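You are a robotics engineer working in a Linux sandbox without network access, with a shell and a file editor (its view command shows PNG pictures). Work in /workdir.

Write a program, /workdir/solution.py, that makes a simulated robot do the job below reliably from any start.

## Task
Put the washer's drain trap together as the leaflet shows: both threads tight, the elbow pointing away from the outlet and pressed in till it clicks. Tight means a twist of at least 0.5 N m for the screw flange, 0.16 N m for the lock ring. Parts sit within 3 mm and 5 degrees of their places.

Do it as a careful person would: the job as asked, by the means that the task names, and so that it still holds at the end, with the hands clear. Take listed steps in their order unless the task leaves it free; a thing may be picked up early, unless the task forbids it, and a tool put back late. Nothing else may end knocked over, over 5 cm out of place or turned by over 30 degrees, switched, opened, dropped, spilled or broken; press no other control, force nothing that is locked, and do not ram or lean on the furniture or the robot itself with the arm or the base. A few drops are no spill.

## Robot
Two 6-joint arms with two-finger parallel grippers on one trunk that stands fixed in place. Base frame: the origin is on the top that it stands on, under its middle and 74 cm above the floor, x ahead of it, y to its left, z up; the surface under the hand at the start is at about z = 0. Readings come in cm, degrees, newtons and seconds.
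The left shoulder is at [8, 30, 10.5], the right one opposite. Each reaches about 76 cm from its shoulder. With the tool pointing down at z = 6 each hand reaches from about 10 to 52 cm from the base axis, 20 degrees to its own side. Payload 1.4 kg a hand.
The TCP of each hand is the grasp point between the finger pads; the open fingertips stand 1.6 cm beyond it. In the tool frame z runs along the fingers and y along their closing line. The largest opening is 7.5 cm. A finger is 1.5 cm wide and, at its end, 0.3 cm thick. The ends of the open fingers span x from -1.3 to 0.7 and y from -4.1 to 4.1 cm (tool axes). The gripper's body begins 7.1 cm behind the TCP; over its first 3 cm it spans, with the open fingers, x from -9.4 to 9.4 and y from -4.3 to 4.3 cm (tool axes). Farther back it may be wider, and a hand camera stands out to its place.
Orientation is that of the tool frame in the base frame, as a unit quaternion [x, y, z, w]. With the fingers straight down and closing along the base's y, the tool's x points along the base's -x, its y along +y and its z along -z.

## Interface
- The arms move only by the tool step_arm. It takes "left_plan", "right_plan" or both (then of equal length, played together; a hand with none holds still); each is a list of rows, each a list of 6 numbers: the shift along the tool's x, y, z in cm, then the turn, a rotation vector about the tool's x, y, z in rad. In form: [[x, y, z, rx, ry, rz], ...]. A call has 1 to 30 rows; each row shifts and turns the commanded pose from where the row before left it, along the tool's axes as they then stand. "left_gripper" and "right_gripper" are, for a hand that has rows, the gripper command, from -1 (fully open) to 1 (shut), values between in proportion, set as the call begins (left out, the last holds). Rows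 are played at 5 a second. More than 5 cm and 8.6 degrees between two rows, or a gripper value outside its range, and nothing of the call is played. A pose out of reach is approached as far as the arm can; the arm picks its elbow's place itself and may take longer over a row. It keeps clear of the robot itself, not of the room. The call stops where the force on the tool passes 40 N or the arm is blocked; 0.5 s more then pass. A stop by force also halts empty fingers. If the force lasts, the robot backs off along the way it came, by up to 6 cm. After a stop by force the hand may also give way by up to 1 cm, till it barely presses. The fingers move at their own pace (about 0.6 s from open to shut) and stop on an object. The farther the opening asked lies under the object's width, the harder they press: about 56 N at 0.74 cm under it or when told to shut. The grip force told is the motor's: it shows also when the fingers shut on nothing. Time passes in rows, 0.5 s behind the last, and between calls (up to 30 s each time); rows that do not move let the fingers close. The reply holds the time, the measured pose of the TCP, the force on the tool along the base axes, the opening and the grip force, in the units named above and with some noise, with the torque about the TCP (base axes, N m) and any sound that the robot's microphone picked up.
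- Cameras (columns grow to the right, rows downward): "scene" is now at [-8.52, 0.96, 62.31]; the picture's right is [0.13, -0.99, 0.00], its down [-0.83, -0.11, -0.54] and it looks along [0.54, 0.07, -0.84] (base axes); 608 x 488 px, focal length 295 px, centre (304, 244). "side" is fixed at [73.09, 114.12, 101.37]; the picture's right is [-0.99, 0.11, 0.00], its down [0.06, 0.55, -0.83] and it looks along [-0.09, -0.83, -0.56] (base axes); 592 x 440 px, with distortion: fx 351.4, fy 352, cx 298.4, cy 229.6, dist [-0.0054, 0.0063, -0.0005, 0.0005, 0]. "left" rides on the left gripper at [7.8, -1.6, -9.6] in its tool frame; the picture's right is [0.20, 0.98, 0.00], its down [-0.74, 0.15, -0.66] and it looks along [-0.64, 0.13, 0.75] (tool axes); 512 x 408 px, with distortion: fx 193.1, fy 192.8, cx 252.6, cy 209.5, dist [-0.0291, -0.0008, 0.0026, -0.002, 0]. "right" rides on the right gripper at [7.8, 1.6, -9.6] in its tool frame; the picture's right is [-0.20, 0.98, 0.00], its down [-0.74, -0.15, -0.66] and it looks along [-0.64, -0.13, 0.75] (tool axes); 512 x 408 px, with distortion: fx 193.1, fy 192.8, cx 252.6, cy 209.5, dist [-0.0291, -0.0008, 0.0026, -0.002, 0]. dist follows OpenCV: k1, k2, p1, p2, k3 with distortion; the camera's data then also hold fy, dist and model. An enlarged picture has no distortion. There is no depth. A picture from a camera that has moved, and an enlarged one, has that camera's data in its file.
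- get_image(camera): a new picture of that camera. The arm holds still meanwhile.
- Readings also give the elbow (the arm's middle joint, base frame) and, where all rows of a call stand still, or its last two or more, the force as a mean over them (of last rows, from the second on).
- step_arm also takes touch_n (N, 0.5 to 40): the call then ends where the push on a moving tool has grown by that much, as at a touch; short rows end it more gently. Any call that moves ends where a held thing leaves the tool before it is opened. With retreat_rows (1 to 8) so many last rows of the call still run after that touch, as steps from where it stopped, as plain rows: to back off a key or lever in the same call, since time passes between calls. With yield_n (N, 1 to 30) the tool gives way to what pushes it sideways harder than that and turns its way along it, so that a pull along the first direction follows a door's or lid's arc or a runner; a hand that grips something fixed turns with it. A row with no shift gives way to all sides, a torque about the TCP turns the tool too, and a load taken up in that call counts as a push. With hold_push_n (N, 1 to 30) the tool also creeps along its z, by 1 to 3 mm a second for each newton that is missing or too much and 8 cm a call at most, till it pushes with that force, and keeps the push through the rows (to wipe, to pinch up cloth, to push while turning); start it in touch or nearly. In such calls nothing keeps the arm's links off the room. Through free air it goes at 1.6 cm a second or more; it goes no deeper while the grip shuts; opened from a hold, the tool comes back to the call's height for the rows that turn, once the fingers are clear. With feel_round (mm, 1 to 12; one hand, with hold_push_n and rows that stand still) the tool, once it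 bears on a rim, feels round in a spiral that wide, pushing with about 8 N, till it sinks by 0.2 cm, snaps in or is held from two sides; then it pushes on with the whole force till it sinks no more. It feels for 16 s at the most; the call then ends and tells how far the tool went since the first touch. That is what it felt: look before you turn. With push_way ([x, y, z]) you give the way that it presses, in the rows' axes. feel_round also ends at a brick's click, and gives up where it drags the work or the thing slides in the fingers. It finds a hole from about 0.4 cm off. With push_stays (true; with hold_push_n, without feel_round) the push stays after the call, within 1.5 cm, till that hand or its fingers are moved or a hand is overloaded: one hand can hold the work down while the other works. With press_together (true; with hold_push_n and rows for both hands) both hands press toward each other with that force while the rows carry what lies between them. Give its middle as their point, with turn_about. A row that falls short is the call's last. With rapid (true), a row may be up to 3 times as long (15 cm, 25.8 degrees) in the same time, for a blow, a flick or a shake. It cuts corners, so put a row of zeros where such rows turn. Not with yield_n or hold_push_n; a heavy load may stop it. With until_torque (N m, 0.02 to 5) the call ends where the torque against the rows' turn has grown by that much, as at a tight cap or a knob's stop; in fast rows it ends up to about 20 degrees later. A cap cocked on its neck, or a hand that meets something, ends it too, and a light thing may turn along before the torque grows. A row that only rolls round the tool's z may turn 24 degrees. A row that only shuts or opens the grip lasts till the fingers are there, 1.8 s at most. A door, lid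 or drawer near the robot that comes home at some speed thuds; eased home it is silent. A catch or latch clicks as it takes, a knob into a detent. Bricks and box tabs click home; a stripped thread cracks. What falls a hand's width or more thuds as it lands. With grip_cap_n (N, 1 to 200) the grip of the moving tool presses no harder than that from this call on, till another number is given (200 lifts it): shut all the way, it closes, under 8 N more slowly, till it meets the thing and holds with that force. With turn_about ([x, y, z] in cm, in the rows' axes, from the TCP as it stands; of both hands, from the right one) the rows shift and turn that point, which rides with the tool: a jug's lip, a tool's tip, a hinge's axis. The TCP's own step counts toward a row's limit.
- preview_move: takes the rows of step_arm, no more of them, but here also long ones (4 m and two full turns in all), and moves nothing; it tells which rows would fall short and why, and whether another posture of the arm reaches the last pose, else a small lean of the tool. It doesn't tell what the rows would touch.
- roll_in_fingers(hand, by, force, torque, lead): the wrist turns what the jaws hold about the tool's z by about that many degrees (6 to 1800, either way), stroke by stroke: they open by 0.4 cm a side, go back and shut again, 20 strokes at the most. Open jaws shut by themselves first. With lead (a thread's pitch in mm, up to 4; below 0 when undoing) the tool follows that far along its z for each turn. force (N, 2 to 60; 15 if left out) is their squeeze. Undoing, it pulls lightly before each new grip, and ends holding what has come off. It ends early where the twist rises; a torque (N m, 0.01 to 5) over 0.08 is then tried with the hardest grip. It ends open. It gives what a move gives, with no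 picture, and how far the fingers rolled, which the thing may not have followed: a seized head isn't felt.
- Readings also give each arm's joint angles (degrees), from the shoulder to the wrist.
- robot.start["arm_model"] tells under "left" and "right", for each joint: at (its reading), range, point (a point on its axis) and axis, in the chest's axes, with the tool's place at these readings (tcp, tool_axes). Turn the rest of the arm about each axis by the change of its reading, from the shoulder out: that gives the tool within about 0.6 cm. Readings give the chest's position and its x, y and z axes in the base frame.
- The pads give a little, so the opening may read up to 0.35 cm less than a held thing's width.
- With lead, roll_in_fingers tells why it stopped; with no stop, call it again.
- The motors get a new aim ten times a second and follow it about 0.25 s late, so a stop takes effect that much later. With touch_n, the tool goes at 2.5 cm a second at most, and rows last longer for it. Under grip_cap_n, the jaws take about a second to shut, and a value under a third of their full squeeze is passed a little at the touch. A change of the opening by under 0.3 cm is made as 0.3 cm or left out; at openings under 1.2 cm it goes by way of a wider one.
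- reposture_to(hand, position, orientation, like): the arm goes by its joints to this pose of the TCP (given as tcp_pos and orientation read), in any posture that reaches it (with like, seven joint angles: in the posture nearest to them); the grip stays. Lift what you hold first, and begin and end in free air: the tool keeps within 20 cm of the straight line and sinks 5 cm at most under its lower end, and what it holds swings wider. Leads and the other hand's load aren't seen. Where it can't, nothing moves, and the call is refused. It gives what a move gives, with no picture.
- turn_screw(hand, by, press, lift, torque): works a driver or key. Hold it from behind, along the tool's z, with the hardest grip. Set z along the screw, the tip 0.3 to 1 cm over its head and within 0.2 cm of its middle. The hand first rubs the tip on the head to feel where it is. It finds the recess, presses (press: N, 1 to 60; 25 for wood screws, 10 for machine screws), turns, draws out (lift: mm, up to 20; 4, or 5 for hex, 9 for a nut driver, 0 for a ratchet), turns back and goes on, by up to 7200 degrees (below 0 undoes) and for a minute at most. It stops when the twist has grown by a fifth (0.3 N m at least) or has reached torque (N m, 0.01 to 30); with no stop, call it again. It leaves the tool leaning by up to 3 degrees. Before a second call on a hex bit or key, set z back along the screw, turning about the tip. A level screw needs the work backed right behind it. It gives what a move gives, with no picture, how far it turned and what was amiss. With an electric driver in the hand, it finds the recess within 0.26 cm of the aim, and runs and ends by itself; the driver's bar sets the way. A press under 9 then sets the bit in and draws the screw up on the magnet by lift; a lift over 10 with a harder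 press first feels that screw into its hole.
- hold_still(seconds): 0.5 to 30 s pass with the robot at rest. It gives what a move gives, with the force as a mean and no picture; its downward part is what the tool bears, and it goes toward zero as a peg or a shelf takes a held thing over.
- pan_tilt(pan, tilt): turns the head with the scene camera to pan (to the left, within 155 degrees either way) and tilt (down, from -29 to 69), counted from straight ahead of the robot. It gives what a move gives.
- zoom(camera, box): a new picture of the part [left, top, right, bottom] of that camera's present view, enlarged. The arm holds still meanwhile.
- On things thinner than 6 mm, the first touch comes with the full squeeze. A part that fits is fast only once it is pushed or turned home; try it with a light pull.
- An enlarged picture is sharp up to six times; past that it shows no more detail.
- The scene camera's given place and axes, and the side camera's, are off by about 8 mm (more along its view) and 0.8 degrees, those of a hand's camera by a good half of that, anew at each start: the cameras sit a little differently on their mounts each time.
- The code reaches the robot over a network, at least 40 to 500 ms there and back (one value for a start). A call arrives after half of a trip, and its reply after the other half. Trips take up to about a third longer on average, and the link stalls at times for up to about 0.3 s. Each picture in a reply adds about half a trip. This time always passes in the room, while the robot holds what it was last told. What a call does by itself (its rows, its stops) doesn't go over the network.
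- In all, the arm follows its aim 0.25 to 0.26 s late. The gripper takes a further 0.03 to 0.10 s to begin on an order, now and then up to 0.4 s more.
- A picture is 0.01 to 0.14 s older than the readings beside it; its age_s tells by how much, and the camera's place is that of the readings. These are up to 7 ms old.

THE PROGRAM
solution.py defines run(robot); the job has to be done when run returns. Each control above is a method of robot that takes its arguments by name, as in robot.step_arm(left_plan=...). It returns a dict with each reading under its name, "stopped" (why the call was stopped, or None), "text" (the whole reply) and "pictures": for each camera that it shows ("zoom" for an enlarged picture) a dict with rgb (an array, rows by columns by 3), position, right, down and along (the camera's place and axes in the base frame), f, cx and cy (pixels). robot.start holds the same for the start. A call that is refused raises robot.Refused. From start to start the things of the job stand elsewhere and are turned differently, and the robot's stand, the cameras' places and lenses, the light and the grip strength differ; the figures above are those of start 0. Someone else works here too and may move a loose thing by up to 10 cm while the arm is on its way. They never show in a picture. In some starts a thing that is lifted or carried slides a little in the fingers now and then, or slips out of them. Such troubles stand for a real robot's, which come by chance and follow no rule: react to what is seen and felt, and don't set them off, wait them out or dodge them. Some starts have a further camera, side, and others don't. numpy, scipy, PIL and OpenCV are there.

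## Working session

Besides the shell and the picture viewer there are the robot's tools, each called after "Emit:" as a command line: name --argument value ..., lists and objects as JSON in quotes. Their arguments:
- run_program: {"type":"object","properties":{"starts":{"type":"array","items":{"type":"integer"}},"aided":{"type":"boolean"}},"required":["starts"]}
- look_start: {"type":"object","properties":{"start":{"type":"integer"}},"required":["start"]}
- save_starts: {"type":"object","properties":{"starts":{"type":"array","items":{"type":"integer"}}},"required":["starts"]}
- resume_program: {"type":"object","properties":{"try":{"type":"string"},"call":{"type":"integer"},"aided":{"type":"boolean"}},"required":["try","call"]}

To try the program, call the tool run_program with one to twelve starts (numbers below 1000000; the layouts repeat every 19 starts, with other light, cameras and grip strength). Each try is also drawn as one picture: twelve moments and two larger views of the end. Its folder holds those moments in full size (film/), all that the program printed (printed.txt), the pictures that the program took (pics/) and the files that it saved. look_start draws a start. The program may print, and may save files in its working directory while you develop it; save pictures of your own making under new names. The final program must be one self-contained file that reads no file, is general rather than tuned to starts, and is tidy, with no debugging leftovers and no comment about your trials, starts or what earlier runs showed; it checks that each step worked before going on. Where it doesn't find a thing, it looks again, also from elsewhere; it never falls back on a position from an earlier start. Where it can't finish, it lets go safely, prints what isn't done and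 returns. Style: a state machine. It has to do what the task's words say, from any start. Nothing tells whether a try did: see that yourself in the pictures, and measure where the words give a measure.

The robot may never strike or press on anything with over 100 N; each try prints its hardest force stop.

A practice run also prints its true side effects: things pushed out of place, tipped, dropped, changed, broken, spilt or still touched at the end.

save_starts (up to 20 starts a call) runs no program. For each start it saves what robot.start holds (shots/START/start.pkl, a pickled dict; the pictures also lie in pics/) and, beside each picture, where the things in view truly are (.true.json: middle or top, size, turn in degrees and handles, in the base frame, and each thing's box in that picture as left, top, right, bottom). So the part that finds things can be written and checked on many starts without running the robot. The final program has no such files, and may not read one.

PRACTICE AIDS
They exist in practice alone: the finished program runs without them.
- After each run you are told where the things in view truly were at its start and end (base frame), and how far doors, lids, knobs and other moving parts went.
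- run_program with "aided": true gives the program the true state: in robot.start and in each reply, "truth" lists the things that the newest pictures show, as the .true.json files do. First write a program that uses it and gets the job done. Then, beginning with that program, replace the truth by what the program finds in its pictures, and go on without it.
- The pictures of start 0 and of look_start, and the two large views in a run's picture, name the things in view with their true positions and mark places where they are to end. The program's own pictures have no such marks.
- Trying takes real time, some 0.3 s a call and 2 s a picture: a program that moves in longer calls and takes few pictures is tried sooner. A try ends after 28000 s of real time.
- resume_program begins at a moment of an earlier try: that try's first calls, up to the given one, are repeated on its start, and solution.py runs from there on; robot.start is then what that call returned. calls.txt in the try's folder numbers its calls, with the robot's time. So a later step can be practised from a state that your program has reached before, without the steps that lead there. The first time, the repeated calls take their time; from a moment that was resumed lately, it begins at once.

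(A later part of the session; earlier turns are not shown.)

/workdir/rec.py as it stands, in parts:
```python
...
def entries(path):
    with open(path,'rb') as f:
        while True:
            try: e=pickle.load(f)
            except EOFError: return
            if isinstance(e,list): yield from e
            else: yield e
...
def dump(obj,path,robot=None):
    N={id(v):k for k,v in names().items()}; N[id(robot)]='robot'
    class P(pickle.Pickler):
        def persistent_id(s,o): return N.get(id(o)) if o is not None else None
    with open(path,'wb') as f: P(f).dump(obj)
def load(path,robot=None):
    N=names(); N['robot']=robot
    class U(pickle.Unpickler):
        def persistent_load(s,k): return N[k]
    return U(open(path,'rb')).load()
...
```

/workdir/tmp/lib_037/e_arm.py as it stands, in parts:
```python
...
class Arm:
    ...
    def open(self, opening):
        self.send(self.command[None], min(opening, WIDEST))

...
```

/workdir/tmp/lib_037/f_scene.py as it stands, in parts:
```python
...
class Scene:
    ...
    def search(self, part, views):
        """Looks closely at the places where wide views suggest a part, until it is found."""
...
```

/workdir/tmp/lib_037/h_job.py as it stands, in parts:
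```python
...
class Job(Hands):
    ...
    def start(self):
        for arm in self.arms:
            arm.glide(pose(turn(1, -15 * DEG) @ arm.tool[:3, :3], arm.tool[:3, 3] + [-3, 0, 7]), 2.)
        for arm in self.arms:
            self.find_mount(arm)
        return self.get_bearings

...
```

```bash
cd /workdir && cat harness.py && cat dev_solution.py && cat sh.sh show.sh rec.py && cat lib/d_things.py
```

```text
"dev harness: logs, checkpoints"
import os; os.environ['OMP_NUM_THREADS']='1'
import sys,pickle,time,json,traceback,re; sys.path[:0]=['/workdir/lib','/workdir']
import h_job,g_hands,f_scene,e_arm,c_vision
from h_job import *
import rec,dev
np.set_printoptions(suppress=True,linewidth=200,precision=2)
OUT=[None]; CTX={}
def say(*a): print(*a,file=OUT[0] or sys.stdout,flush=True)
def ps(T): return '(%.2f %.2f %.2f t%.1f@%.0f y%.0f)'%(*T[:3,3],tilt_of(T)/DEG,heading_of(T[:3,2])/DEG,heading_of(levelled(T)[:,0])/DEG)
def calls(): 
    r=CTX.get('robot'); return CTX.get('base',0)+r.i if r else 0
def truth(part):
    r=CTX.get('robot'); t=getattr(r,'__dict__',{}).get('truth',{})
    if rec.TRUE[part.name] not in t or 'trap board' not in t: return ''
    B=np.array(t['trap board']['centre'])*[1,1,0]+[2,0,0]; x=t[rec.TRUE[part.name]]
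    return 'TRUE %s t%s y%s'%(np.array(x['centre'])-B,x['tilt'],x['yaw'])
_send=Arm.send
def send(self,commands,opening=None,**o):
    r=_send(self,commands,opening,**o); R=self.reply; s=self.side
    CTX.setdefault('data',[]).append((s,self.q.copy(),self.pull.copy(),np.r_[R[s+'_wrist_force'],R[s+'_torque']],len(commands),self.chain))
    extra=[l for l in R['text'].split('\n') if not re.match(r'(t:|left_|right_|chest|head|left joints|right joints|truth|stops so far)',l)]
    if CTX.get('verbose',1): say('  #%d %s n%d %s%s tool%s w%.2f g%.0f F%s M%s %s'%(calls(),s[0],len(commands),'' if opening is None else 'open%.1f '%opening,o or '',ps(self.tool),self.width,R[s+'_grasp_force'],np.array(R[s+'_wrist_force']),np.array(R[s+'_torque']),' | '.join(extra)[:400]))
    return r
Arm.send=send
_locate=c_vision.locate
def locate(views,shape,guesses,*a,**k):
    t=time.process_time(); f=_locate(views,shape,guesses,*a,**k); nm=getattr(shape,'name','station')
    say('  #%d fit %s v%d s%.2f e%.0f sh%.2f %s c%s from%s %s'%(calls(),nm,len(views),f.score,f.evidence,f.share,ps(f.pose),apply(f.pose,shape.centre) if nm!='station' else '',ps(guesses[0]),truth(shape) if nm!='station' else ''))
    if CTX.get('draw',1) and (nm!='station' or CTX.get('draw')==2):
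        os.makedirs('dbg',exist_ok=True); CTX['n']=CTX.get('n',0)+1
        for j,v in enumerate(views): cv2.imwrite('dbg/%04d_%03d_%s_%d.jpg'%(calls(),CTX['n'],nm.replace(' ',''),j),dev.draw(v,[(shape,f.pose)]))
    return f
for m in (f_scene,g_hands,h_job): m.locate=locate
def _print(*a):
    say('PRINT',*a); __builtins__['print'](*a) if isinstance(__builtins__,dict) else __builtins__.print(*a)
    if sys.exc_info()[0]: say('   at',' < '.join('%s:%d'%(f.name,f.lineno) for f in traceback.extract_tb(sys.exc_info()[2])[:0:-1]))
h_job.print=_print
def begin(robot,ck=None):
    OUT[0]=open('out.txt','w'); robot=rec.Rec(robot); CTX.update(robot=robot,base=0)
    if ck is None: J=Job(robot); return J,J.start
    keep=robot.start; robot.start=pickle.load(open('/workdir/shots/0/start.pkl','rb')); J=Job(robot); robot.start=keep
    x=rec.load(ck,robot); CTX['base'],K=x[:2]
    for a,b in zip(K.arms,J.arms): a.__dict__={**b.__dict__,**a.__dict__}
    if 'ready' not in K.__dict__: J.ready=True
    J.__dict__.update({k:v for k,v in K.__dict__.items() if v is not None})
    if len(x)==2: return J,J.pick
    robot.truth.update(x[3])
    if J.grasp is not None: J.grasp.grip=min((g for p in PARTS for g in p.grips),key=lambda g:abs(g.width-J.grasp.grip.width)+norm(g.centre-J.grasp.grip.centre)+abs(g.aside-J.grasp.grip.aside))
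    return J,getattr(J,x[2])
def mark(J,state):
    r=CTX['robot']; name=J.part.name.replace(' ','') if len(J.built)<8 else 'end'
    say('== #%d %s %s cpu%.0f wall%.0f t%.0f'%(calls(),name,state.__name__,time.process_time(),time.time()-T0,max(a.reply['t'] for a in J.arms)))
    rec.dump((calls(),J,state.__name__,r.truth),'ck_%04d_%s_%s.pkl'%(calls(),name,state.__name__),r)
T0=time.time()
def drive(J,state,until=lambda J,s:False):
    try:
        while state:
            mark(J,state)
            if until(J,state): break
            state=J.step(state)
    except Exception: say(traceback.format_exc()); print('CRASH')
    return state
def report(J):
    r=CTX['robot']; t=r.truth
    if 'trap board' not in t: return
    B=np.array(t['trap board']['centre'])*[1,1,0]+[2,0,0]
    say('REPORT','; '.join(p.name+(' --' if p not in J.poses else ' %.2f t%d/%d'%(norm(apply(J.poses[p],p.centre)+B-t[rec.TRUE[p.name]]['centre']),tilt_of(J.poses[p])/DEG,t[rec.TRUE[p.name]]['tilt'])) for p in PARTS),'cpu%.0f'%time.process_time())
def end(): CTX['robot'].save(); pickle.dump(CTX.get('data'),open('data.pkl','wb'))
import sys; sys.path.insert(0,'/workdir')
from harness import *
def run(robot):
    J,s=begin(robot)
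    drive(J,s)
    report(J)
    end()
#!/bin/bash
# sh.sh RUN FROM TO [width]
awk -v f=$2 -v t=$3 '{n=$0; if (n !~ /#/) n=last; else {sub(/^[^#]*#/,"",n); n+=0}; last=n; if (n>=f && n<=t) print}' runs/$1/out.txt | grep -v 'fit station' | sed -E 's/\{.grip_cap_n.: ([0-9]+)\}/cap\1/; s/  +/ /g; s/\[ /[/g; s/ from\([^)]*\)//' | cut -c1-${4:-170}
#!/bin/bash
# show.sh RUN [from] : condensed log (drops single settle steps and station fits)
grep -v 'fit station' runs/$1/out.txt | awk -v f=${2:-0} '{n=$0; sub(/^[^#]*#/,"",n); n+=0; if (n>=f || n==0) print}' | awk '{ if ($0 ~ / n1  tool/ && $0 !~ /\] [a-z]/) {c++; last=$0} else { if (c) print last " (x" c ")"; c=0; print } }' | cut -c1-${3:-210}
"dev: records calls; replays them offline"
import pickle,copy
class Rec:
    def __init__(s,robot):
        s.r=robot; s.start=robot.start; s.Refused=robot.Refused; s.i=0; s.f=open('log.pkl','wb'); s.truth={}; s.put(('start',{},robot.start))
    def put(s,e):
        pickle.dump(e,s.f); s.f.flush()
        if isinstance(e[2],dict):
            for t in e[2].get('truth') or []: s.truth[t['name']]=t
    def __getattr__(s,n):
        f=getattr(s.r,n)
        def g(**k):
            try: r=f(**k)
            except s.Refused as x: s.put((n,k,str(x))); s.i+=1; raise
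            s.i+=1; s.put((n,k,r)); return r
        return g
    def save(s): s.f.close()
def entries(path):
    with open(path,'rb') as f:
        while True:
            try: e=pickle.load(f)
            except EOFError: return
            if isinstance(e,list): yield from e
            else: yield e
class Replay:
    class Refused(Exception): pass
    def __init__(s,path,skip=0):
        s.log=entries(path); s.start=next(s.log)[2]; s.i=0
        for _ in range(skip): s.start=next(s.log)[2]
    def __getattr__(s,n):
        def g(**k):
            s.i+=1; e=next(s.log); assert e[0]==n,(s.i,e[0],n)
            if isinstance(e[2],str): raise s.Refused(e[2])
            return e[2]
        return g
def names():
    import d_things,f_scene
    return {k:v for m in (d_things,f_scene) for k,v in vars(m).items() if isinstance(v,d_things.Shape)}
def dump(obj,path,robot=None):
    N={id(v):k for k,v in names().items()}; N[id(robot)]='robot'
    class P(pickle.Pickler):
        def persistent_id(s,o): return N.get(id(o)) if o is not None else None
    with open(path,'wb') as f: P(f).dump(obj)
def load(path,robot=None):
    N=names(); N['robot']=robot
    class U(pickle.Unpickler):
        def persistent_load(s,k): return N[k]
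    return U(open(path,'rb')).load()
TRUE={'cup':'water seal cup','gasket':'flange gasket','flange':'screw flange','pipe':'odour pipe','basket':'lint basket','lock ring':'lock ring','bush':'rubber bush','elbow':'hose elbow'}
from c_vision import *


# ------------------------------------------------------------------------------------------------------------ things
# The station's frame has its origin on the table under the pot's axis and its y along the outlet.

BOARD_TOP = .9
BOARD_X, BOARD_Y = (-15.5, 11.5), (-30., 30.)
RAILS = np.array([3.5, 21., 2.1])   # the middle of the top of the gasket's two rails
AWAY = -90 * DEG    # the heading that leads away from the outlet


def post(x, y, radius, top, mark=1.):
    return Placed(Lathe([(0, 0, 0), (radius, 0, 0), (radius, top, mark), (0, top, 0)]), shift(x, y))


def both_sides(a, b):
    return (a, b), (-b, -a)


POT = [Lathe([(0, 2.93, 0), (4.83, 2.93, 1), (4.83, 9.25, 0), (5.7, 9.25, 1), (5.7, 9.8, 1), (4.7, 9.8, .5),
              (4.7, 10.1, 1), (4.43, 10.1, 1), (4.43, 4.6, 0), (3.75, 4.6, 0), (2.97, 3.95, 0), (2.97, 3.5, 0),
              (0, 3.5, 0)]),
       Placed(Lathe([(0, 4.6, 0), (2.4, 4.6, 0), (2.4, 8.6, 1), (0, 8.6, 0)]), pose(turn(0, -90 * DEG), (0, 0, 6.5)))]
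STATION = Shape(*POT,
                block(BOARD_X, BOARD_Y, (0, BOARD_TOP), .5),
                block((-6.5, 6.5), (-7.5, 7.5), (0, 2.9), .5),
                *[block((-6.5, 6.5), ys, (0, 2.8), 1) for ys in both_sides(7.55, 8.7)],
                *[block(xs, (-5, 5), (0, 2.8), 1) for xs in both_sides(6.55, 7.7)],
                *[Placed(block((-6.5, 6.5), ys, (-RAILS[2], 0), 1), pose(p=RAILS)) for ys in both_sides(3, 4.1)],
                post(-12, -5, 1., 2.9), post(6.5, -24.5, 1.58, 2.9))


class Grip:
    """A round stretch that the fingers may take across its axis, the z of `frame`. The fingertips reach `depth` past
    the frame's origin and like to lean by `pitch` from the axis; a wall that is pinched lies `aside` of it."""

    def __init__(self, frame, width, depth, pitch=22, aside=0., step=10):
        self.frame, self.width, self.aside = frame, width, aside
        self.centre = np.array([.07 - .44 * depth, 0, 1.57 - depth])
        headings, pitches = np.meshgrid(np.arange(0, 360, step), pitch + np.arange(-30, 71, 5))
        self.costs = np.abs(pitches.ravel() - pitch) / 10
        self.tools = self.tool(headings.ravel() * DEG, pitches.ravel() * DEG)

    def tool(self, heading, pitch):
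        return self.frame @ spin(heading) @ shift(y=self.aside) @ pose(turn(1, np.pi - pitch)) @ pose(p=-self.centre)

    def fits(self, opening):
        return abs(opening - self.width + .15) < .45


class Part(Shape):
    """A part of the trap. Its frame is upright when it is built in, with the origin under its axis."""

    def __init__(self, name, *solids, rests, grips, force, heights, match=.42, twist=0., **looks):
        super().__init__(*solids, **looks)
        self.name, self.grips, self.force = name, grips, force
        self.entry, self.release, self.seat = heights   # at which it meets the others, is let go, is home
        self.twist = twist                              # N m to which its thread is drawn up
        self.match = match                              # the least score at which it counts as seen
        self.rests = np.array(rests) * DEG              # the tilts at which it lies on a flat top

    def turns(self, rest, step, leans=(0,)):
        """The ways it may lie at one of its rests, `step` apart in heading and leaning on something as told."""
        turns = []
        for lean in np.array(leans) * DEG:
            ways = np.arange(0, 2 * np.pi, 1.05 if self is ELBOW else np.pi if np.sin(rest) > .1 else 9) if lean else [0]
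            for R in (rot(lean * turn(2, way)[:, 0]) @ turn(0, rest) for way in ways):
                same = self is not ELBOW and abs(R[2, 2]) > .999
                turns += list(turn(2, np.arange(0, 2 * np.pi, 9 if same else step)) @ R)
        return turns


CUP = Part('cup',
           Lathe([(0, 0, 0), (2.69, 0, -.6), (2.9, .29, -.6), (2.9, 5.55, -1), (2.85, 5.6, 1), (2.58, 5.6, 1),
                  (2.58, .3, 0), (0, .3, 0)]),
           tint='white', rests=(0, 90, 180), grips=[Grip(shift(z=5.), 5.8, .6)], force=15, heights=(10.1, 3.8, 3.5))
GASKET = Part('gasket',
              Lathe([(4.96, 0, -1), (5.63, 0, -1), (5.7, .07, -1), (5.7, .53, -1), (5.63, .6, -1), (4.96, .6, -1),
                     (4.89, .53, -1), (4.89, .07, -1)]),
              tint='black', plain=True, rests=(0,), force=20, heights=(10.55, 10.5, 9.7),
              grips=[Grip(shift(z=.45), .8, .2, 10, aside) for aside in (5.3, -5.3)])
FLANGE = Part('flange',
              Lathe([(2.01, 0, 0), (4.3, 0, .6), (4.3, 1.25, 0), (5.8, 1.25, 1), (5.8, 1.56, -1), (5.72, 1.64, 1),
                     (2.77, 1.64, 0), (2.77, 3.6, 0), (2.49, 3.6, 0), (2.49, 4.7, -1), (2.39, 4.8, 1), (2.01, 4.8, 1)]),
              tint='cream', match=.33, rests=(0, 180, 136), grips=[Grip(shift(z=3.), 5.5, .6)], force=40,
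              twist=.75, heights=(10.1, 9.5, 9.1))
PIPE = Part('pipe',
            Lathe([(1.62, 0, 0), (1.86, 0, -.6), (1.95, .1, -.6), (1.95, 8.57, 0), (2.38, 8.57, .7), (2.38, 9.34, -1),
                   (2.32, 9.4, .7), (2.04, 9.4, .6), (2.04, 9.06, 0), (1.75, 9.06, -.4), (1.62, 8.85, .4)]),
            tint='blue', rests=(0, 87, 180), grips=[Grip(shift(z=9.), 4.8, .45)], force=20, heights=(13.9, 6.4, 5.35))
BASKET = Part('basket',
              Lathe([(0, 0, 0), (1.31, 0, -.4), (1.48, .39, -.4), (1.5, 3.1, 0), (1.91, 3.1, 1), (1.91, 3.46, 1),
                     (1.28, 3.46, 1), (1.28, .3, 0), (0, .3, 0)]),
              block((-.5, .5), (-.5, .5), (.3, 5.3)),
              tint='green', rests=(0, 79, 135), grips=[Grip(shift(z=3.3), 3.85, .35)], force=25,
              heights=(14.6, 12.6, 11.05))
RING = Part('lock ring',
            Lathe([(2.5, 0, 0), (2.97, .08, -.4), (2.97, 1.64, 0), (2.94, 1.64, 0), (2.36, 3.4, 1), (1.95, 3.4, 1),
                   (1.95, 2.4, .5), (2.5, 2.4, 0)]),
            tint='orange', rests=(0, 90, 180), grips=[Grip(shift(z=1.2), 5.9, .5)], force=25,
            twist=.3, heights=(14.75, 13.6, 13.))
BUSH = Part('bush',
            Lathe([(1.48, 0, -.5), (1.71, 0, -.6), (1.81, .1, -.6), (1.81, 1.45, 0), (2.3, 1.45, -1), (2.3, 2.12, -1),
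                   (2.22, 2.2, 1), (1.65, 2.2, -1), (1.48, 2., 1)]),
            tint='black', rests=(0, 71, 180), force=12, heights=(16.4, 15.55, 14.95),
            grips=[Grip(shift(z=1.95), 1., .3, 22, aside) for aside in (1.8, -1.8)])
HOSE_LEG = pose(turn(1, 90 * DEG), (0, 0, 4.46))
ELBOW = Part('elbow',
             Lathe([(1.1, 0, 1), (1.34, 0, -1), (1.44, .1, -1), (1.44, 1.97, 0), (1.78, 1.97, 1), (1.78, 2.47, .7),
                    (1.52, 2.47, 0), (1.52, 3.16, 0), (1.1, 3.16, 0)]),
             Bend((1.3, 0, 3.16), -X, Z, 1.3, 1.52),
             Placed(Lathe([(1.06, 1.3, 0), (1.52, 1.3, 0), (1.52, 3.8, .5), (1.32, 3.82, 0), (1.32, 4.44, 0),
                           (1.42, 4.44, -1), (1.32, 5.25, 0), (1.42, 5.25, -1), (1.27, 6.03, -1), (1.06, 6.03, 1)]),
                    HOSE_LEG),
             tint='grey', match=.3, rests=(0, 97, -97), force=40, heights=(17.15, 15.6, 15.15),
             grips=[Grip(shift(.5, 0, 4.1), 3.1, .9, step=180), Grip(HOSE_LEG @ shift(z=3.), 3.1, .55, 80, step=5)])
PARTS = [CUP, GASKET, FLANGE, PIPE, BASKET, RING, BUSH, ELBOW]


def hand_shape(width):
    """The gripper in the tool's frame. Of the fingers the contour shows; the rest only hides things."""
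    tip = [(.68, 0, 1.57), (.68, .28, 1.57), (-.55, 0, 1.57), (-.55, .28, 1.57)]
    knee = [(.67, .76, -1.08), (.67, .08, -1.08), (-2.9, .76, -1.08), (-2.9, .1, -1.08)]
    root = [(.69, 2.19, -4.57), (.58, .21, -4.57), (-5.29, .24, -3.8), (-5.29, 2.19, -4.57),
            (.69, 2.29, -7.1), (.58, .21, -7.1), (-6.5, 2.19, -7.1), (-6.5, .21, -7.1)]
    pieces = [(tip + knee, [(0, 1), (0, 2), (1, 4), (0, 5), (2, 7), (1, 3)]), (knee + root, [(0, 4), (1, 5), (3, 6)])]
    fingers = [Hull((np.array(corners) + Y * width / 2) * [1, side, 1], lines)
               for corners, lines in pieces for side in (1, -1)]
    return Shape(*fingers, block((-9.4, -.6), (-width / 2 - 2, width / 2 + 2), (-8.4, -5.5)),
                 block((-9.4, 1), (-4.6, 4.6), (-8.4, -6.9)), block((-7.4, -1.4), (-3, 3), (-20, -8)), plain=True)
```

```bash
cd /workdir && for s in 20 21 22 23 26 27 28 31 32 33 34; do echo "--- $s: $(grep -c '^== ' runs/037_start$s/out.txt) states; last: $(grep '^== ' runs/037_start$s/out.txt | tail -1)"; grep -o 'PRINT Setback.*' runs/037_start$s/out.txt | sort | uniq -c | sort -rn | cut -c1-90; grep -oE 'row [0-9]+: [a-zA-Z'"'"' ]+' runs/037_start$s/out.txt | sed -E 's/row [0-9]+: //' | sort | uniq -c; done
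```

```text
--- 20: 137 states; last: == #950 end finish cpu183 wall2958 t1454
     12 PRINT Setback: the elbow caught on its way in.
      2 PRINT Setback: the bush caught on its way in.
      1 PRINT Setback: the pipe could not be lined up.
--- 21: 126 states; last: == #810 end finish cpu169 wall2466 t1261
      3 PRINT Setback: the lock ring caught on its way in.
      2 PRINT Setback: the bush caught on its way in.
      1 PRINT Setback: the right arm was stopped on its way.
      1 PRINT Setback: the flange is not where it was.
      1 PRINT Setback: the elbow is not in the fingers.
      1 PRINT Setback: the basket caught on its way in.
      1 the arm would meet the other arm
--- 22: 85 states; last: == #745 basket finish cpu114 wall1404 t1020
     13 PRINT Setback: the fingers did not get round the basket.
     39 joint 
     20 the arm would meet the robot's body
--- 23: 126 states; last: == #820 bush finish cpu168 wall2521 t1393
      8 PRINT Setback: the bush is not where it was.
      5 PRINT Setback: the bush caught on its way in.
      2 PRINT Setback: the basket caught on its way in.
--- 26: 124 states; last: == #769 end finish cpu162 wall2345 t1174
      5 PRINT Setback: the elbow caught on its way in.
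      3 PRINT Setback: the lock ring caught on its way in.
      1 PRINT Setback: the fingers did not get round the gasket.
      1 PRINT Setback: the bush caught on its way in.
      1 PRINT Setback: the basket caught on its way in.
      1 the arm would meet the other arm
--- 27: 154 states; last: == #1153 bush finish cpu214 wall2902 t1678
      9 PRINT Setback: the bush caught on its way in.
      5 PRINT Setback: the flange caught on its way in.
      4 PRINT Setback: the fingers did not get round the flange.
      2 PRINT Setback: the left arm cannot reach.
      2 PRINT Setback: the bush sits badly in the fingers.
      1 PRINT Setback: the right arm was stopped on its way.
      1 PRINT Setback: the flange is not in the fingers.
      1 PRINT Setback: the basket could not be lined up.
      2 joint 
     18 the arm would meet the robot's body
--- 28: 92 states; last: == #771 basket finish cpu110 wall1394 t1027
     12 PRINT Setback: the fingers did not get round the basket.
      1 PRINT Setback: the right arm was stopped in lifting.
      1 PRINT Setback: the pipe is not in the fingers.
      1 PRINT Setback: the flange could not be lined up.
      1 PRINT Setback: no room for the fingers at the basket.
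     88 the arm would meet the other arm
--- 31: 408 states; last: == #444 lockring give_up cpu76 wall
    347 PRINT Setback: SVD did not converge.
      1 PRINT Setback: the lock ring is not where it was.
      1 PRINT Setback: the fingers did not get round the lock ring.
      1 PRINT Setback: the basket caught on its way in.
      1 the arm would meet the other arm
      2 the arm would meet the robot's body
--- 32: 121 states; last: == #670 elbow finish cpu151 wall2132 t1240
      8 PRINT Setback: no way to take the elbow.
      4 PRINT Setback: no room for the fingers at the elbow.
      1 PRINT Setback: the fingers did not get round the elbow.
      7 the arm would meet the robot's body
--- 33: 97 states; last: == #547 end finish cpu91 wall1832 t948
--- 34: 95 states; last: == #743 lockring finish cpu118 wall1417 t997
     13 PRINT Setback: the fingers did not get round the lock ring.
      1 PRINT Setback: the basket caught on its way in.
      1 the arm would meet the other arm
     44 the arm would meet the robot's body
```

```bash
cd /workdir; cat tmp/cs.py
```

```text
import sys; sys.path[:0]=['/workdir/lib','/workdir']
import os; os.environ['OMP_NUM_THREADS']='1'
from h_job import *
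import rec,dev,collections
BY={p.name:p for p in PARTS}
def cases(run):
    C=rec.load('/workdir/tmp/cases_%s.pkl'%run)
    for c in C:
        c['run']=run; c['part']=BY[c['name']]
        c['true']=np.array(c['truth']['centre'])-(np.array(c['board']['centre'])*[1,1,0]+[2,0,0]) if c['truth'] and c['board'] else None
    return C
def views(c):
    import copy
    out=[]
    for v in c['views']:
        w=copy.copy(v); w.image=v.image.astype(np.float32); w.tints={}; w.maps={}; out.append(w)
    return out
def resid(v,part,T,reach=6):
    o=Outline(v,part,T)
    if len(o.points)<12: return None
    off,st=o.peaks(v,part.tint,reach)
    w=st*np.exp(-.5*(off/4)**2); k=w.argmax(1); i=np.arange(len(k))
    return o,off[i,k]*v.depth(apply(T,o.points))/v.f,st[i,k]
```

```bash
cd /workdir
for s in 22 28 34 32 27; do echo "--- $s"; grep -n -m3 "would meet\|joint " runs/037_start$s/out.txt | cut -c1-330; done; ./sh.sh 037_start22 331 372 260
```

```text
--- 22
428:  #335 l n7 open5.5  tool(-22.08 11.23 7.62 t142.9@2 y-179) w5.42 g0 F[-2.1  0.3  2.6] M[0.03 0.05 0.07] left hand out of reach, approached as far as the arm can: row 6 (row 6: the arm would meet the robot's body; short by 0.7 cm and 0.0 degrees)
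466:  #368 l n7 open5.5  tool(-22.74 9.60 10.91 t143.7@14 y-151) w5.42 g0 F[1.5 0.3 2.1] M[ 0.04 -0.02 -0.01] left hand out of reach, approached as far as the arm can: row 3 (row 3: the arm would meet the robot's body; short by 0.4 cm and 0.0 degrees)
468:  #370 l n10  tool(-23.09 8.15 13.69 t144.9@11 y-157) w5.42 g0 F[-1.8  0.3 -1.8] M[-0.06 -0.03 -0.04] left hand out of reach, approached as far as the arm can: row 1 (row 1: joint 4 at its end (1 is at the shoulder); short by 1.2 cm and 1.0 degrees)
--- 28
340:  #280 l n18  tool(1.70 14.77 24.17 t139.7@-59 y-23) w1.51 g0 F[-2.9 -0.1 -2.6] M[0.06 0.08 0.08] left hand out of reach, approached as far as the arm can: row 18 (row 18: the arm would meet the other arm; short by 1.6 cm and 6.0 degrees)
463:  #380 r n2  tool(-21.53 14.00 5.88 t159.2@108 y33) w5.50 g0 F[ 0.2 -0.4  2.9] M[-0.04  0.04  0.08] right hand out of reach, approached as far as the arm can: row 1 (row 1: the arm would meet the other arm; short by 0.4 cm and 1.0 degrees)
464:  #381 r n1  tool(-21.52 14.00 5.92 t159.3@108 y32) w5.50 g0 F[0.5 0.3 1.4] M[-0.07  0.06  0.08] right hand out of reach, approached as far as the arm can: row 1 (row 1: the arm would meet the other arm; short by 0.8 cm and 1.0 degrees)
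--- 34
313:  #245 l n20  tool(5.40 13.04 23.17 t138.7@-75 y-35) w1.54 g0 F[-4.8  2.  -3.8] M[0.06 0.09 0.05] left hand out of reach, approached as far as the arm can: row 21 (row 21: the arm would meet the other arm; short by 1.5 cm and 4.0 degrees)
467:  #353 l n7 open7.5  tool(-14.79 20.94 7.06 t153.8@-29 y-28) w7.50 g0 F[-1.1 -0.9  2.4] M[ 0.05  0.06 -0.05] left hand out of reach, approached as far as the arm can: row 7 (row 7: the arm would meet the robot's body; short by 0.7 cm and 0.0 degrees)
469:  #355 l n4  tool(-14.59 20.82 6.87 t153.2@-29 y-28) w7.50 g0 F[0.5 0.6 2.1] M[0.11 0.01 0.02] left hand out of reach, approached as far as the arm can: row 3 (row 3: the arm would meet the robot's body; short by 0.3 cm and 0.0 degrees)
--- 32
677:  #540 l n6 open4.7  tool(-22.07 -6.93 8.60 t158.3@-89 y-78) w5.35 g0 F[0.5 1.  1.3] M[ 0.09  0.   -0.05] left hand out of reach, approached as far as the arm can: row 3 (row 3: the arm would meet the robot's body; short by 0.6 cm and 0.0 degrees)
715:  #567 l n7 open4.7  tool(-22.23 -7.29 7.38 t154.9@-97 y-95) w4.66 g0 F[ 0.9 -2.4  2.5] M[ 0.07  0.04 -0.01] left hand out of reach, approached as far as the arm can: row 6 (row 6: the arm would meet the robot's body; short by 1.1 cm and 1.0 degrees)
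763:  #599 l n7 open4.7  tool(-22.77 -6.83 8.63 t158.1@-95 y-90) w5.05 g0 F[-0.1  2.5  1.2] M[0.06 0.03 0.  ] left hand out of reach, approached as far as the arm can: row 5 (row 5: the arm would meet the robot's body; short by 0.8 cm and 0.0 degrees)
--- 27
239:  #192 r n7 open7.1  tool(-17.73 -23.75 10.37 t154.3@61 y36) w7.06 g0 F[0.2 1.1 2.1] M[-0.04  0.09 -0.07] right hand out of reach, approached as far as the arm can: row 5 (row 5: the arm would meet the robot's body; short by 0.7 cm and 0.0 degrees)
241:  #194 r n6  tool(-17.64 -23.72 9.94 t154.1@61 y36) w7.06 g0 F[ 1.2 -0.1  2.3] M[-0.06  0.06 -0.05] right hand out of reach, approached as far as the arm can: row 6 (row 6: the arm would meet the robot's body; short by 0.7 cm and 0.0 degrees)
242:  #195 r n1  tool(-17.62 -23.69 9.94 t153.9@61 y35) w7.06 g0 F[-0.2 -0.7  1.5] M[-0.02  0.04 -0.05] right hand out of reach, approached as far as the arm can: row 1 (row 1: the arm would meet the robot's body; short by 0.5 cm and 3.0 degrees)
 #331 fit pipe v2 s0.59 e42 sh0.54 (-0.01 0.08 5.29 t0.5@-40 y20) c[0.02 0.05 9.99] TRUE [0. 0. 10.] t0 y119.0
== #331 pipe next_part cpu83 wall940 t524
== #331 basket pick cpu83 wall940 t524
 #332 r n21 tool(-13.03 -43.86 30.43 t132.1@-23 y-24) w5.52 g0 F[1.4 2.6 2.1] M[-0.06 -0.07 -0.06] 
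 #333 l n26 tool(-22.43 11.45 11.99 t143.5@3 y-178) w1.55 g0 F[-0.6 -2.1 1.3] M[-0.05 0.08 0.04] 
 #334 fit basket v1 s0.64 e36 sh0.90 (-17.86 11.69 1.48 t80.1@-177 y-88) c[-20.47 11.58 1.93] TRUE [-20.7 11.5 1.8] t80 y-94.0
 #335 l n7 open5.5 tool(-22.08 11.23 7.62 t142.9@2 y-179) w5.42 g0 F[-2.1 0.3 2.6] M[0.03 0.05 0.07] left hand out of reach, approached as far as the arm can: row 6 (row 6: the arm would meet the robot's body; short by 0.7 cm and 0.0 degrees)
 #336 fit basket v1 s0.66 e44 sh1.00 (-18.01 11.81 1.50 t79.9@-177 y-87) c[-20.62 11.66 1.96] TRUE [-20.7 11.5 1.8] t80 y-94.0
 #337 l n5 tool(-21.96 11.29 7.61 t142.7@3 y-178) w5.42 g0 F[-0.4 -0.3 0.7] M[0.04 -0.04 -0.01] stopped in row 3 (left hand): the arm was blocked (arm near the robot's body); the commanded pose is now the measured one
 #338 l n1 tool(-21.93 11.38 7.35 t142.5@3 y-177) w5.42 g0 F[-0.7 -0.2 -2.3] M[-0.06 0.02 -0.03] stopped in row 1 (left hand): the arm was blocked (arm near the robot's body); the commanded pose is now the measured one
 #339 l n1 tool(-21.93 11.37 7.30 t142.5@3 y-176) w5.42 g0 F[-0.5 0.1 0.8] M[-0.04 0.07 0.01] stopped in row 1 (left hand): the arm was blocked (arm near the robot's body); the commanded pose is now the measured one
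 #340 l n1 tool(-21.98 11.20 6.96 t142.3@3 y-176) w5.42 g0 F[-2.3 -1.6 17.1] M[0.37 1.71 0.34] 
 #341 l n1 tool(-21.91 11.24 6.71 t142.2@4 y-174) w5.42 g0 F[-5.2 -3.2 25.8] M[0.56 2.6 0.6 ] 
 #342 l n1 tool(-21.91 11.23 6.69 t142.1@4 y-173) w5.39 g0 F[-4. -3.8 27.8] M[0.65 2.87 0.76] 
 #343 l n1 tool(-21.90 11.15 6.60 t142.2@4 y-172) w5.39 g0 F[-5. -4.1 28.2] M[0.68 3.07 0.71] 
 #344 l n1 tool(-21.94 11.16 6.53 t142.4@4 y-172) w5.39 g0 F[-3.9 -3.8 27.5] M[0.68 3.02 0.73] 
 #345 l n1 tool(-21.95 11.18 6.47 t142.6@5 y-171) w5.39 g0 F[-3.4 -2.3 28.8] M[0.68 3.01 0.66] 
 #346 l n8 tool(-22.08 11.07 6.44 t141.8@6 y-168) w5.42 g0 F[-2.7 -4.3 38. ] M[1.08 4.1 0.76] 
 #347 l n1 tool(-22.12 10.91 6.85 t141.7@5 y-170) w5.42 g0 F[-1.4 -1. 10.5] M[0.21 1.28 0.31] stopped in row 1 (left hand): the force on the tool passed its limit at 41 N (the readings are from after the stop) (hand on the robot's body); the commanded pose is 
 #348 l n1 tool(-22.03 11.01 6.41 t141.8@7 y-166) w5.42 g0 F[-7.4 -4.1 32.3] M[0.82 3.3 0.74] 
 #349 l n1 tool(-22.06 10.82 6.48 t142.9@8 y-164) w5.42 g0 F[-0.4 -1.5 11.8] M[0.27 1.27 0.3 ] stopped in row 1 (left hand): the force on the tool passed its limit at 47 N (the readings are from after the stop) (hand on the robot's body); the commanded pose is
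 #350 l n1 tool(-22.01 10.95 6.14 t142.8@9 y-161) w5.42 g0 F[-6.8 -4.7 30.4] M[0.75 3.09 0.61] 
 #351 l n1 tool(-22.02 10.94 6.33 t143.5@9 y-161) w5.42 g0 F[-1.8 -1.5 9.6] M[0.21 1.2 0.33] stopped in row 1 (left hand): the force on the tool passed its limit at 41 N (the readings are from after the stop) (hand on the robot's body); the commanded pose is n
 #352 l n1 tool(-22.02 11.01 5.98 t143.3@11 y-158) w5.42 g0 F[-6.5 -5.2 28.3] M[0.73 2.85 0.58] 
 #353 l n1 tool(-22.02 10.97 6.17 t144.0@11 y-158) w5.42 g0 F[-0.9 -0.5 9.8] M[0.22 1.15 0.32] stopped in row 1 (left hand): the force on the tool passed its limit at 41 N (the readings are from after the stop) (hand on the robot's body); the commanded pose is
 #354 l n1 tool(-21.99 11.08 5.87 t143.8@11 y-156) w5.42 g0 F[-2.8 -7.3 31.1] M[0.86 3.22 0.71] 
PRINT Setback: the fingers did not get round the basket.
 at seize:231 < pick:106
== #354 basket recover cpu84 wall972 t554
 #355 l n1 tool(-22.01 10.92 6.11 t144.1@11 y-158) w5.42 g0 F[-2.6 -0.4 13.5] M[0.34 1.58 0.43] 
 #356 l n1 open6.4 tool(-21.96 10.69 6.26 t143.8@9 y-160) w6.42 g0 F[-1.3 -2.9 13.7] M[0.39 1.39 0.46] 
 #357 l n6 tool(-22.13 10.39 9.56 t143.6@10 y-160) w6.42 g0 F[1.7 -0.1 -2.7] M[-0.05 -0.02 0. ] 
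== #357 basket find_again cpu84 wall975 t558
 #359 l n5 tool(-22.62 10.72 13.34 t146.7@-36 y100) w6.42 g0 F[2.4 -1.1 -1.7] M[0.01 0.07 -0.04] 
 #360 l n18 tool(-15.39 18.56 17.12 t167.5@-16 y13) w6.42 g0 F[-1.8 -0.4 -3.9] M[0.04 -0.04 -0.06] 
 #362 l n5 tool(-22.55 10.09 18.34 t156.7@-84 y-140) w6.42 g0 F[1.7 0.6 2.3] M[0.09 -0.07 -0.02] 
 #363 fit basket v1 s0.20 e-5 sh1.00 (-21.35 12.10 0.26 t18.1@-152 y-67) c[-22.08 11.72 2.78] TRUE [-20.7 11.5 1.8] t80 y-94.0
 #363 fit basket v1 s0.78 e48 sh1.00 (-18.39 11.57 1.48 t79.6@-177 y-87) c[-20.99 11.43 1.96] TRUE [-20.7 11.5 1.8] t80 y-94.0
 #363 fit basket v1 s0.29 e3 sh1.00 (-20.07 12.16 4.71 t149.7@-151 y-54) c[-21.24 11.5 2.43] TRUE [-20.7 11.5 1.8] t80 y-94.0
== #363 basket pick cpu86 wall985 t566
 #364 l n4 tool(-22.66 10.67 19.45 t155.1@-69 y-89) w6.42 g0 F[0.8 1.2 -2.7] M[0.01 0.09 0.01] 
 #365 l n18 tool(-24.58 7.29 13.05 t153.3@-5 y154) w6.42 g0 F[1.1 -0.3 1.6] M[0. 0.09 0.04] 
 #366 l n4 tool(-22.70 9.46 12.27 t143.5@15 y-150) w6.42 g0 F[0.6 -0.5 1.7] M[-0.04 0.05 0.08] 
 #367 fit basket v1 s0.70 e48 sh1.00 (-17.97 11.79 1.56 t80.0@-178 y-88) c[-20.58 11.68 2.03] TRUE [-20.7 11.5 1.8] t80 y-94.0
 #368 l n7 open5.5 tool(-22.74 9.60 10.91 t143.7@14 y-151) w5.42 g0 F[1.5 0.3 2.1] M[0.04 -0.02 -0.01] left hand out of reach, approached as far as the arm can: row 3 (row 3: the arm would meet the robot's body; short by 0.4 cm and 0.0 degrees)
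 #369 fit basket v1 s0.67 e46 sh1.00 (-18.17 11.73 1.60 t79.4@-177 y-88) c[-20.77 11.6 2.08] TRUE [-20.7 11.5 1.8] t80 y-94.0
 #370 l n10 tool(-23.09 8.15 13.69 t144.9@11 y-157) w5.42 g0 F[-1.8 0.3 -1.8] M[-0.06 -0.03 -0.04] left hand out of reach, approached as far as the arm can: row 1 (row 1: joint 4 at its end (1 is at the shoulder); short by 1.2 cm and 1.0 degrees)
 #371 l n1 tool(-23.00 8.33 13.81 t144.1@11 y-156) w5.42 g0 F[-1.6 0. -2.3] M[-0.08 -0.02 -0.02] left hand out of reach, approached as far as the arm can: row 1 (row 1: joint 4 at its end (1 is at the shoulder); short by 1.1 cm and 5.0 degrees)
 #372 l n1 tool(-22.91 8.86 13.46 t145.7@15 y-151) w5.42 g0 F[-1.4 0.1 -1.1] M[-0.01 -0.04 -0.03] 
```

```bash
cd /workdir && ls runs/037_start22/ | grep -v ck_ ; ls runs/037_start22/film | head -20; ls runs/037_start22/dbg | sed -n 1,400p | grep -E '^03[3-6]'; ls shots/22 shots/0/pics 2>/dev/null
```

```text
calls.txt
data.pkl
dbg
film
film.png
log.pkl
out.txt
pics
printed.txt
solution.py
00_0s.png
01_40s.png
02_83s.png
03_127s.png
04_180s.png
05_253s.png
06_324s.png
07_455s.png
08_626s.png
09_770s.png
10_900s.png
11_1027s.png
0331_090_pipe_0.jpg
0331_090_pipe_1.jpg
0334_091_basket_0.jpg
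0336_092_basket_0.jpg
0363_093_basket_0.jpg
0363_094_basket_0.jpg
0363_095_basket_0.jpg
0367_096_basket_0.jpg
0369_097_basket_0.jpg
shots/0/pics:
000_left.json
000_left.png
000_left.true.json
000_right.json
000_right.png
000_right.true.json
000_scene.json
000_scene.png
000_scene.true.json
000_side.json
000_side.png
000_side.true.json
```

View /workdir/start0/pics/000_side.png

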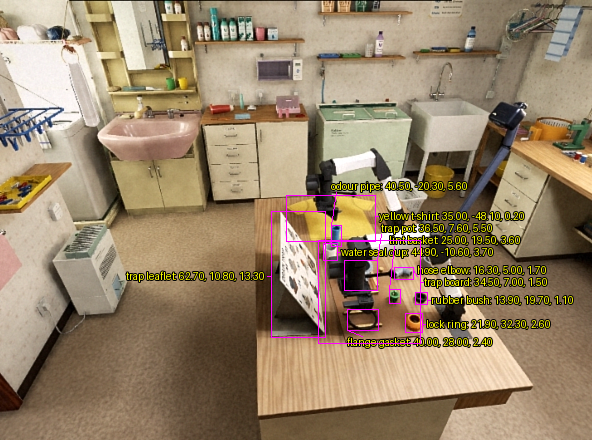

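View /workdir/runs/037_start22/film/08_626s.png

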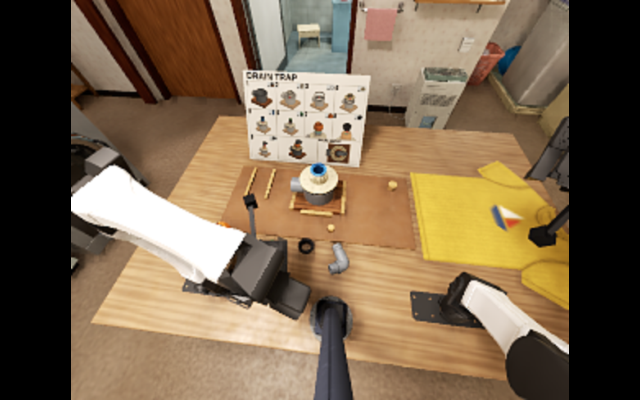

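```bash
cd /workdir && ls runs/037_start22/pics | wc -l; ls runs/037_start22/pics | grep png | sed -n 1,200p | tr '\n' ' ' | cut -c1-1500; grep -n "" runs/037_start22/calls.txt | sed -n '330,340p' | cut -c1-200
```

```text
328
000_left.png 000_right.png 000_scene.png 000_side.png 004_zoom.png 007_zoom.png 009_zoom.png 011_zoom.png 015_zoom.png 016_zoom.png 019_zoom.png 021_zoom.png 024_zoom.png 026_zoom.png 029_zoom.png 031_zoom.png 034_zoom.png 038_zoom.png 040_zoom.png 043_zoom.png 045_zoom.png 048_zoom.png 050_zoom.png 053_zoom.png 057_zoom.png 060_zoom.png 062_zoom.png 066_zoom.png 068_zoom.png 071_zoom.png 073_zoom.png 076_zoom.png 079_zoom.png 081_zoom.png 084_zoom.png 086_zoom.png 089_zoom.png 092_zoom.png 094_zoom.png 098_zoom.png 100_zoom.png 111_zoom.png 116_zoom.png 118_zoom.png 119_zoom.png 122_zoom.png 123_zoom.png 125_zoom.png 126_zoom.png 128_zoom.png 129_zoom.png 132_zoom.png 133_zoom.png 137_zoom.png 138_zoom.png 142_zoom.png 144_zoom.png 161_zoom.png 165_zoom.png 167_zoom.png 168_zoom.png 172_zoom.png 173_zoom.png 177_zoom.png 178_zoom.png 180_zoom.png 181_zoom.png 185_zoom.png 186_zoom.png 192_zoom.png 194_zoom.png 202_zoom.png 205_zoom.png 207_zoom.png 208_zoom.png 213_zoom.png 214_zoom.png 218_zoom.png 219_zoom.png 224_zoom.png 225_zoom.png 228_zoom.png 229_zoom.png 231_zoom.png 232_zoom.png 236_zoom.png 237_zoom.png 242_zoom.png 306_zoom.png 307_zoom.png 313_zoom.png 315_zoom.png 327_zoom.png 331_zoom.png 334_zoom.png 335_zoom.png 339_zoom.png 340_zoom.png 344_zoom.png 345_zoom.png 349_zoom.png 350_zoom.png 354_zoom.png 355_zoom.png 358_zoom.png 359_zoom.png 361_zoom.png 362_zoom.png 364_zoom.png 365_zoom.png 367_zoom.png 368_zoom.png 372_zoom.png 373_zoom.png 377_zoom.png 379
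330:330 523.6 s zoom
331:331 523.7 s zoom
332:332 529.2 s step_arm
333:333 535.0 s step_arm
334:334 535.1 s zoom
335:335 537.2 s step_arm
336:336 537.2 s zoom
337:337 538.4 s step_arm
338:338 539.2 s step_arm
339:339 540.0 s step_arm
340:340 540.8 s step_arm
```

```bash
cd /workdir && cat > tmp/meet.py <<'E'
import sys; sys.path[:0]=['/workdir/lib','/workdir']
import os; os.environ['OMP_NUM_THREADS']='1'
from h_job import *
import rec,pickle
np.set_printoptions(suppress=True,linewidth=200,precision=1)
out=[]
for s in (20,21,22,23,26,27,28,31,32,33,34):
    it=rec.entries('runs/037_start%d/log.pkl'%s); start=next(it)[2]
    for i,(n,k,r) in enumerate(it):
        if n=='step_arm' and isinstance(r,dict):
            m=re.search(r'would meet the (robot|other)|near the robot|hand on the robot',r['text'])
            side='left' if 'left_plan' in k else 'right'
            out.append((s,i+1,side,m and m.group(0),{x:r[x] for x in r if x.startswith(('left_','right_'))}))
    if s==20: pickle.dump({k:v for k,v in start.items()},open('tmp/start20.pkl','wb'))
pickle.dump(out,open('tmp/meet.pkl','wb')); print(len(out),sum(bool(o[3]) for o in out))
E
time python tmp/meet.py; python - <<'E'
import pickle
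s=pickle.load(open('/workdir/tmp/start20.pkl','rb'))
print(s['arm_model']['left']); print([k for k in s])
E
```

```text
5876 190
{'at': [0.55, 25.28, 0.01, 75.85, 79.41, 89.41, 0.88], 'range': [[-148.0, 173.0], [-88.0, 118.0], [0.0, 0.0], [2.0, 175.0], [-88.0, 88.0], [2.0, 178.0], [-118.0, 118.0]], 'point': [[6.0, 30.0, -4.09], [8.0, 29.98, 0.0], [8.0, 29.98, 0.0], [19.27, 29.87, 23.88], [44.47, 29.63, 25.03], [48.35, 29.6, 17.6], [44.37, 29.6, 14.11]], 'axis': [[0.0, 0.0, -1.0], [0.0096, 1.0, 0.0], [0.0, 0.0, 0.0], [0.0096, 1.0, 0.0], [0.0096, 1.0, 0.0], [0.9999, -0.0096, -0.0094], [0.0095, 0.0102, 0.9999]], 'slides': [False, False, False, False, False, False, False], 'tcp': [39.84, 29.44, 1.05], 'tool_axes': [[-0.9999, -0.0058, 0.0095], [-0.0059, 0.9999, -0.0102], [-0.0095, -0.0102, -0.9999]]}
['stopped', 'text', 't', 'left_tcp_pos', 'left_orientation', 'left_wrist_force', 'left_torque', 'left_gripper_width', 'left_grasp_force', 'left_joint angles', 'left_elbow', 'right_tcp_pos', 'right_orientation', 'right_wrist_force', 'right_torque', 'right_gripper_width', 'right_grasp_force', 'right_joint angles', 'right_elbow', 'chest position', 'chest axes', 'truth', 'pictures', 'arm_model']
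real	0m5.520s
user	0m0.934s
sys	0m1.232s
```

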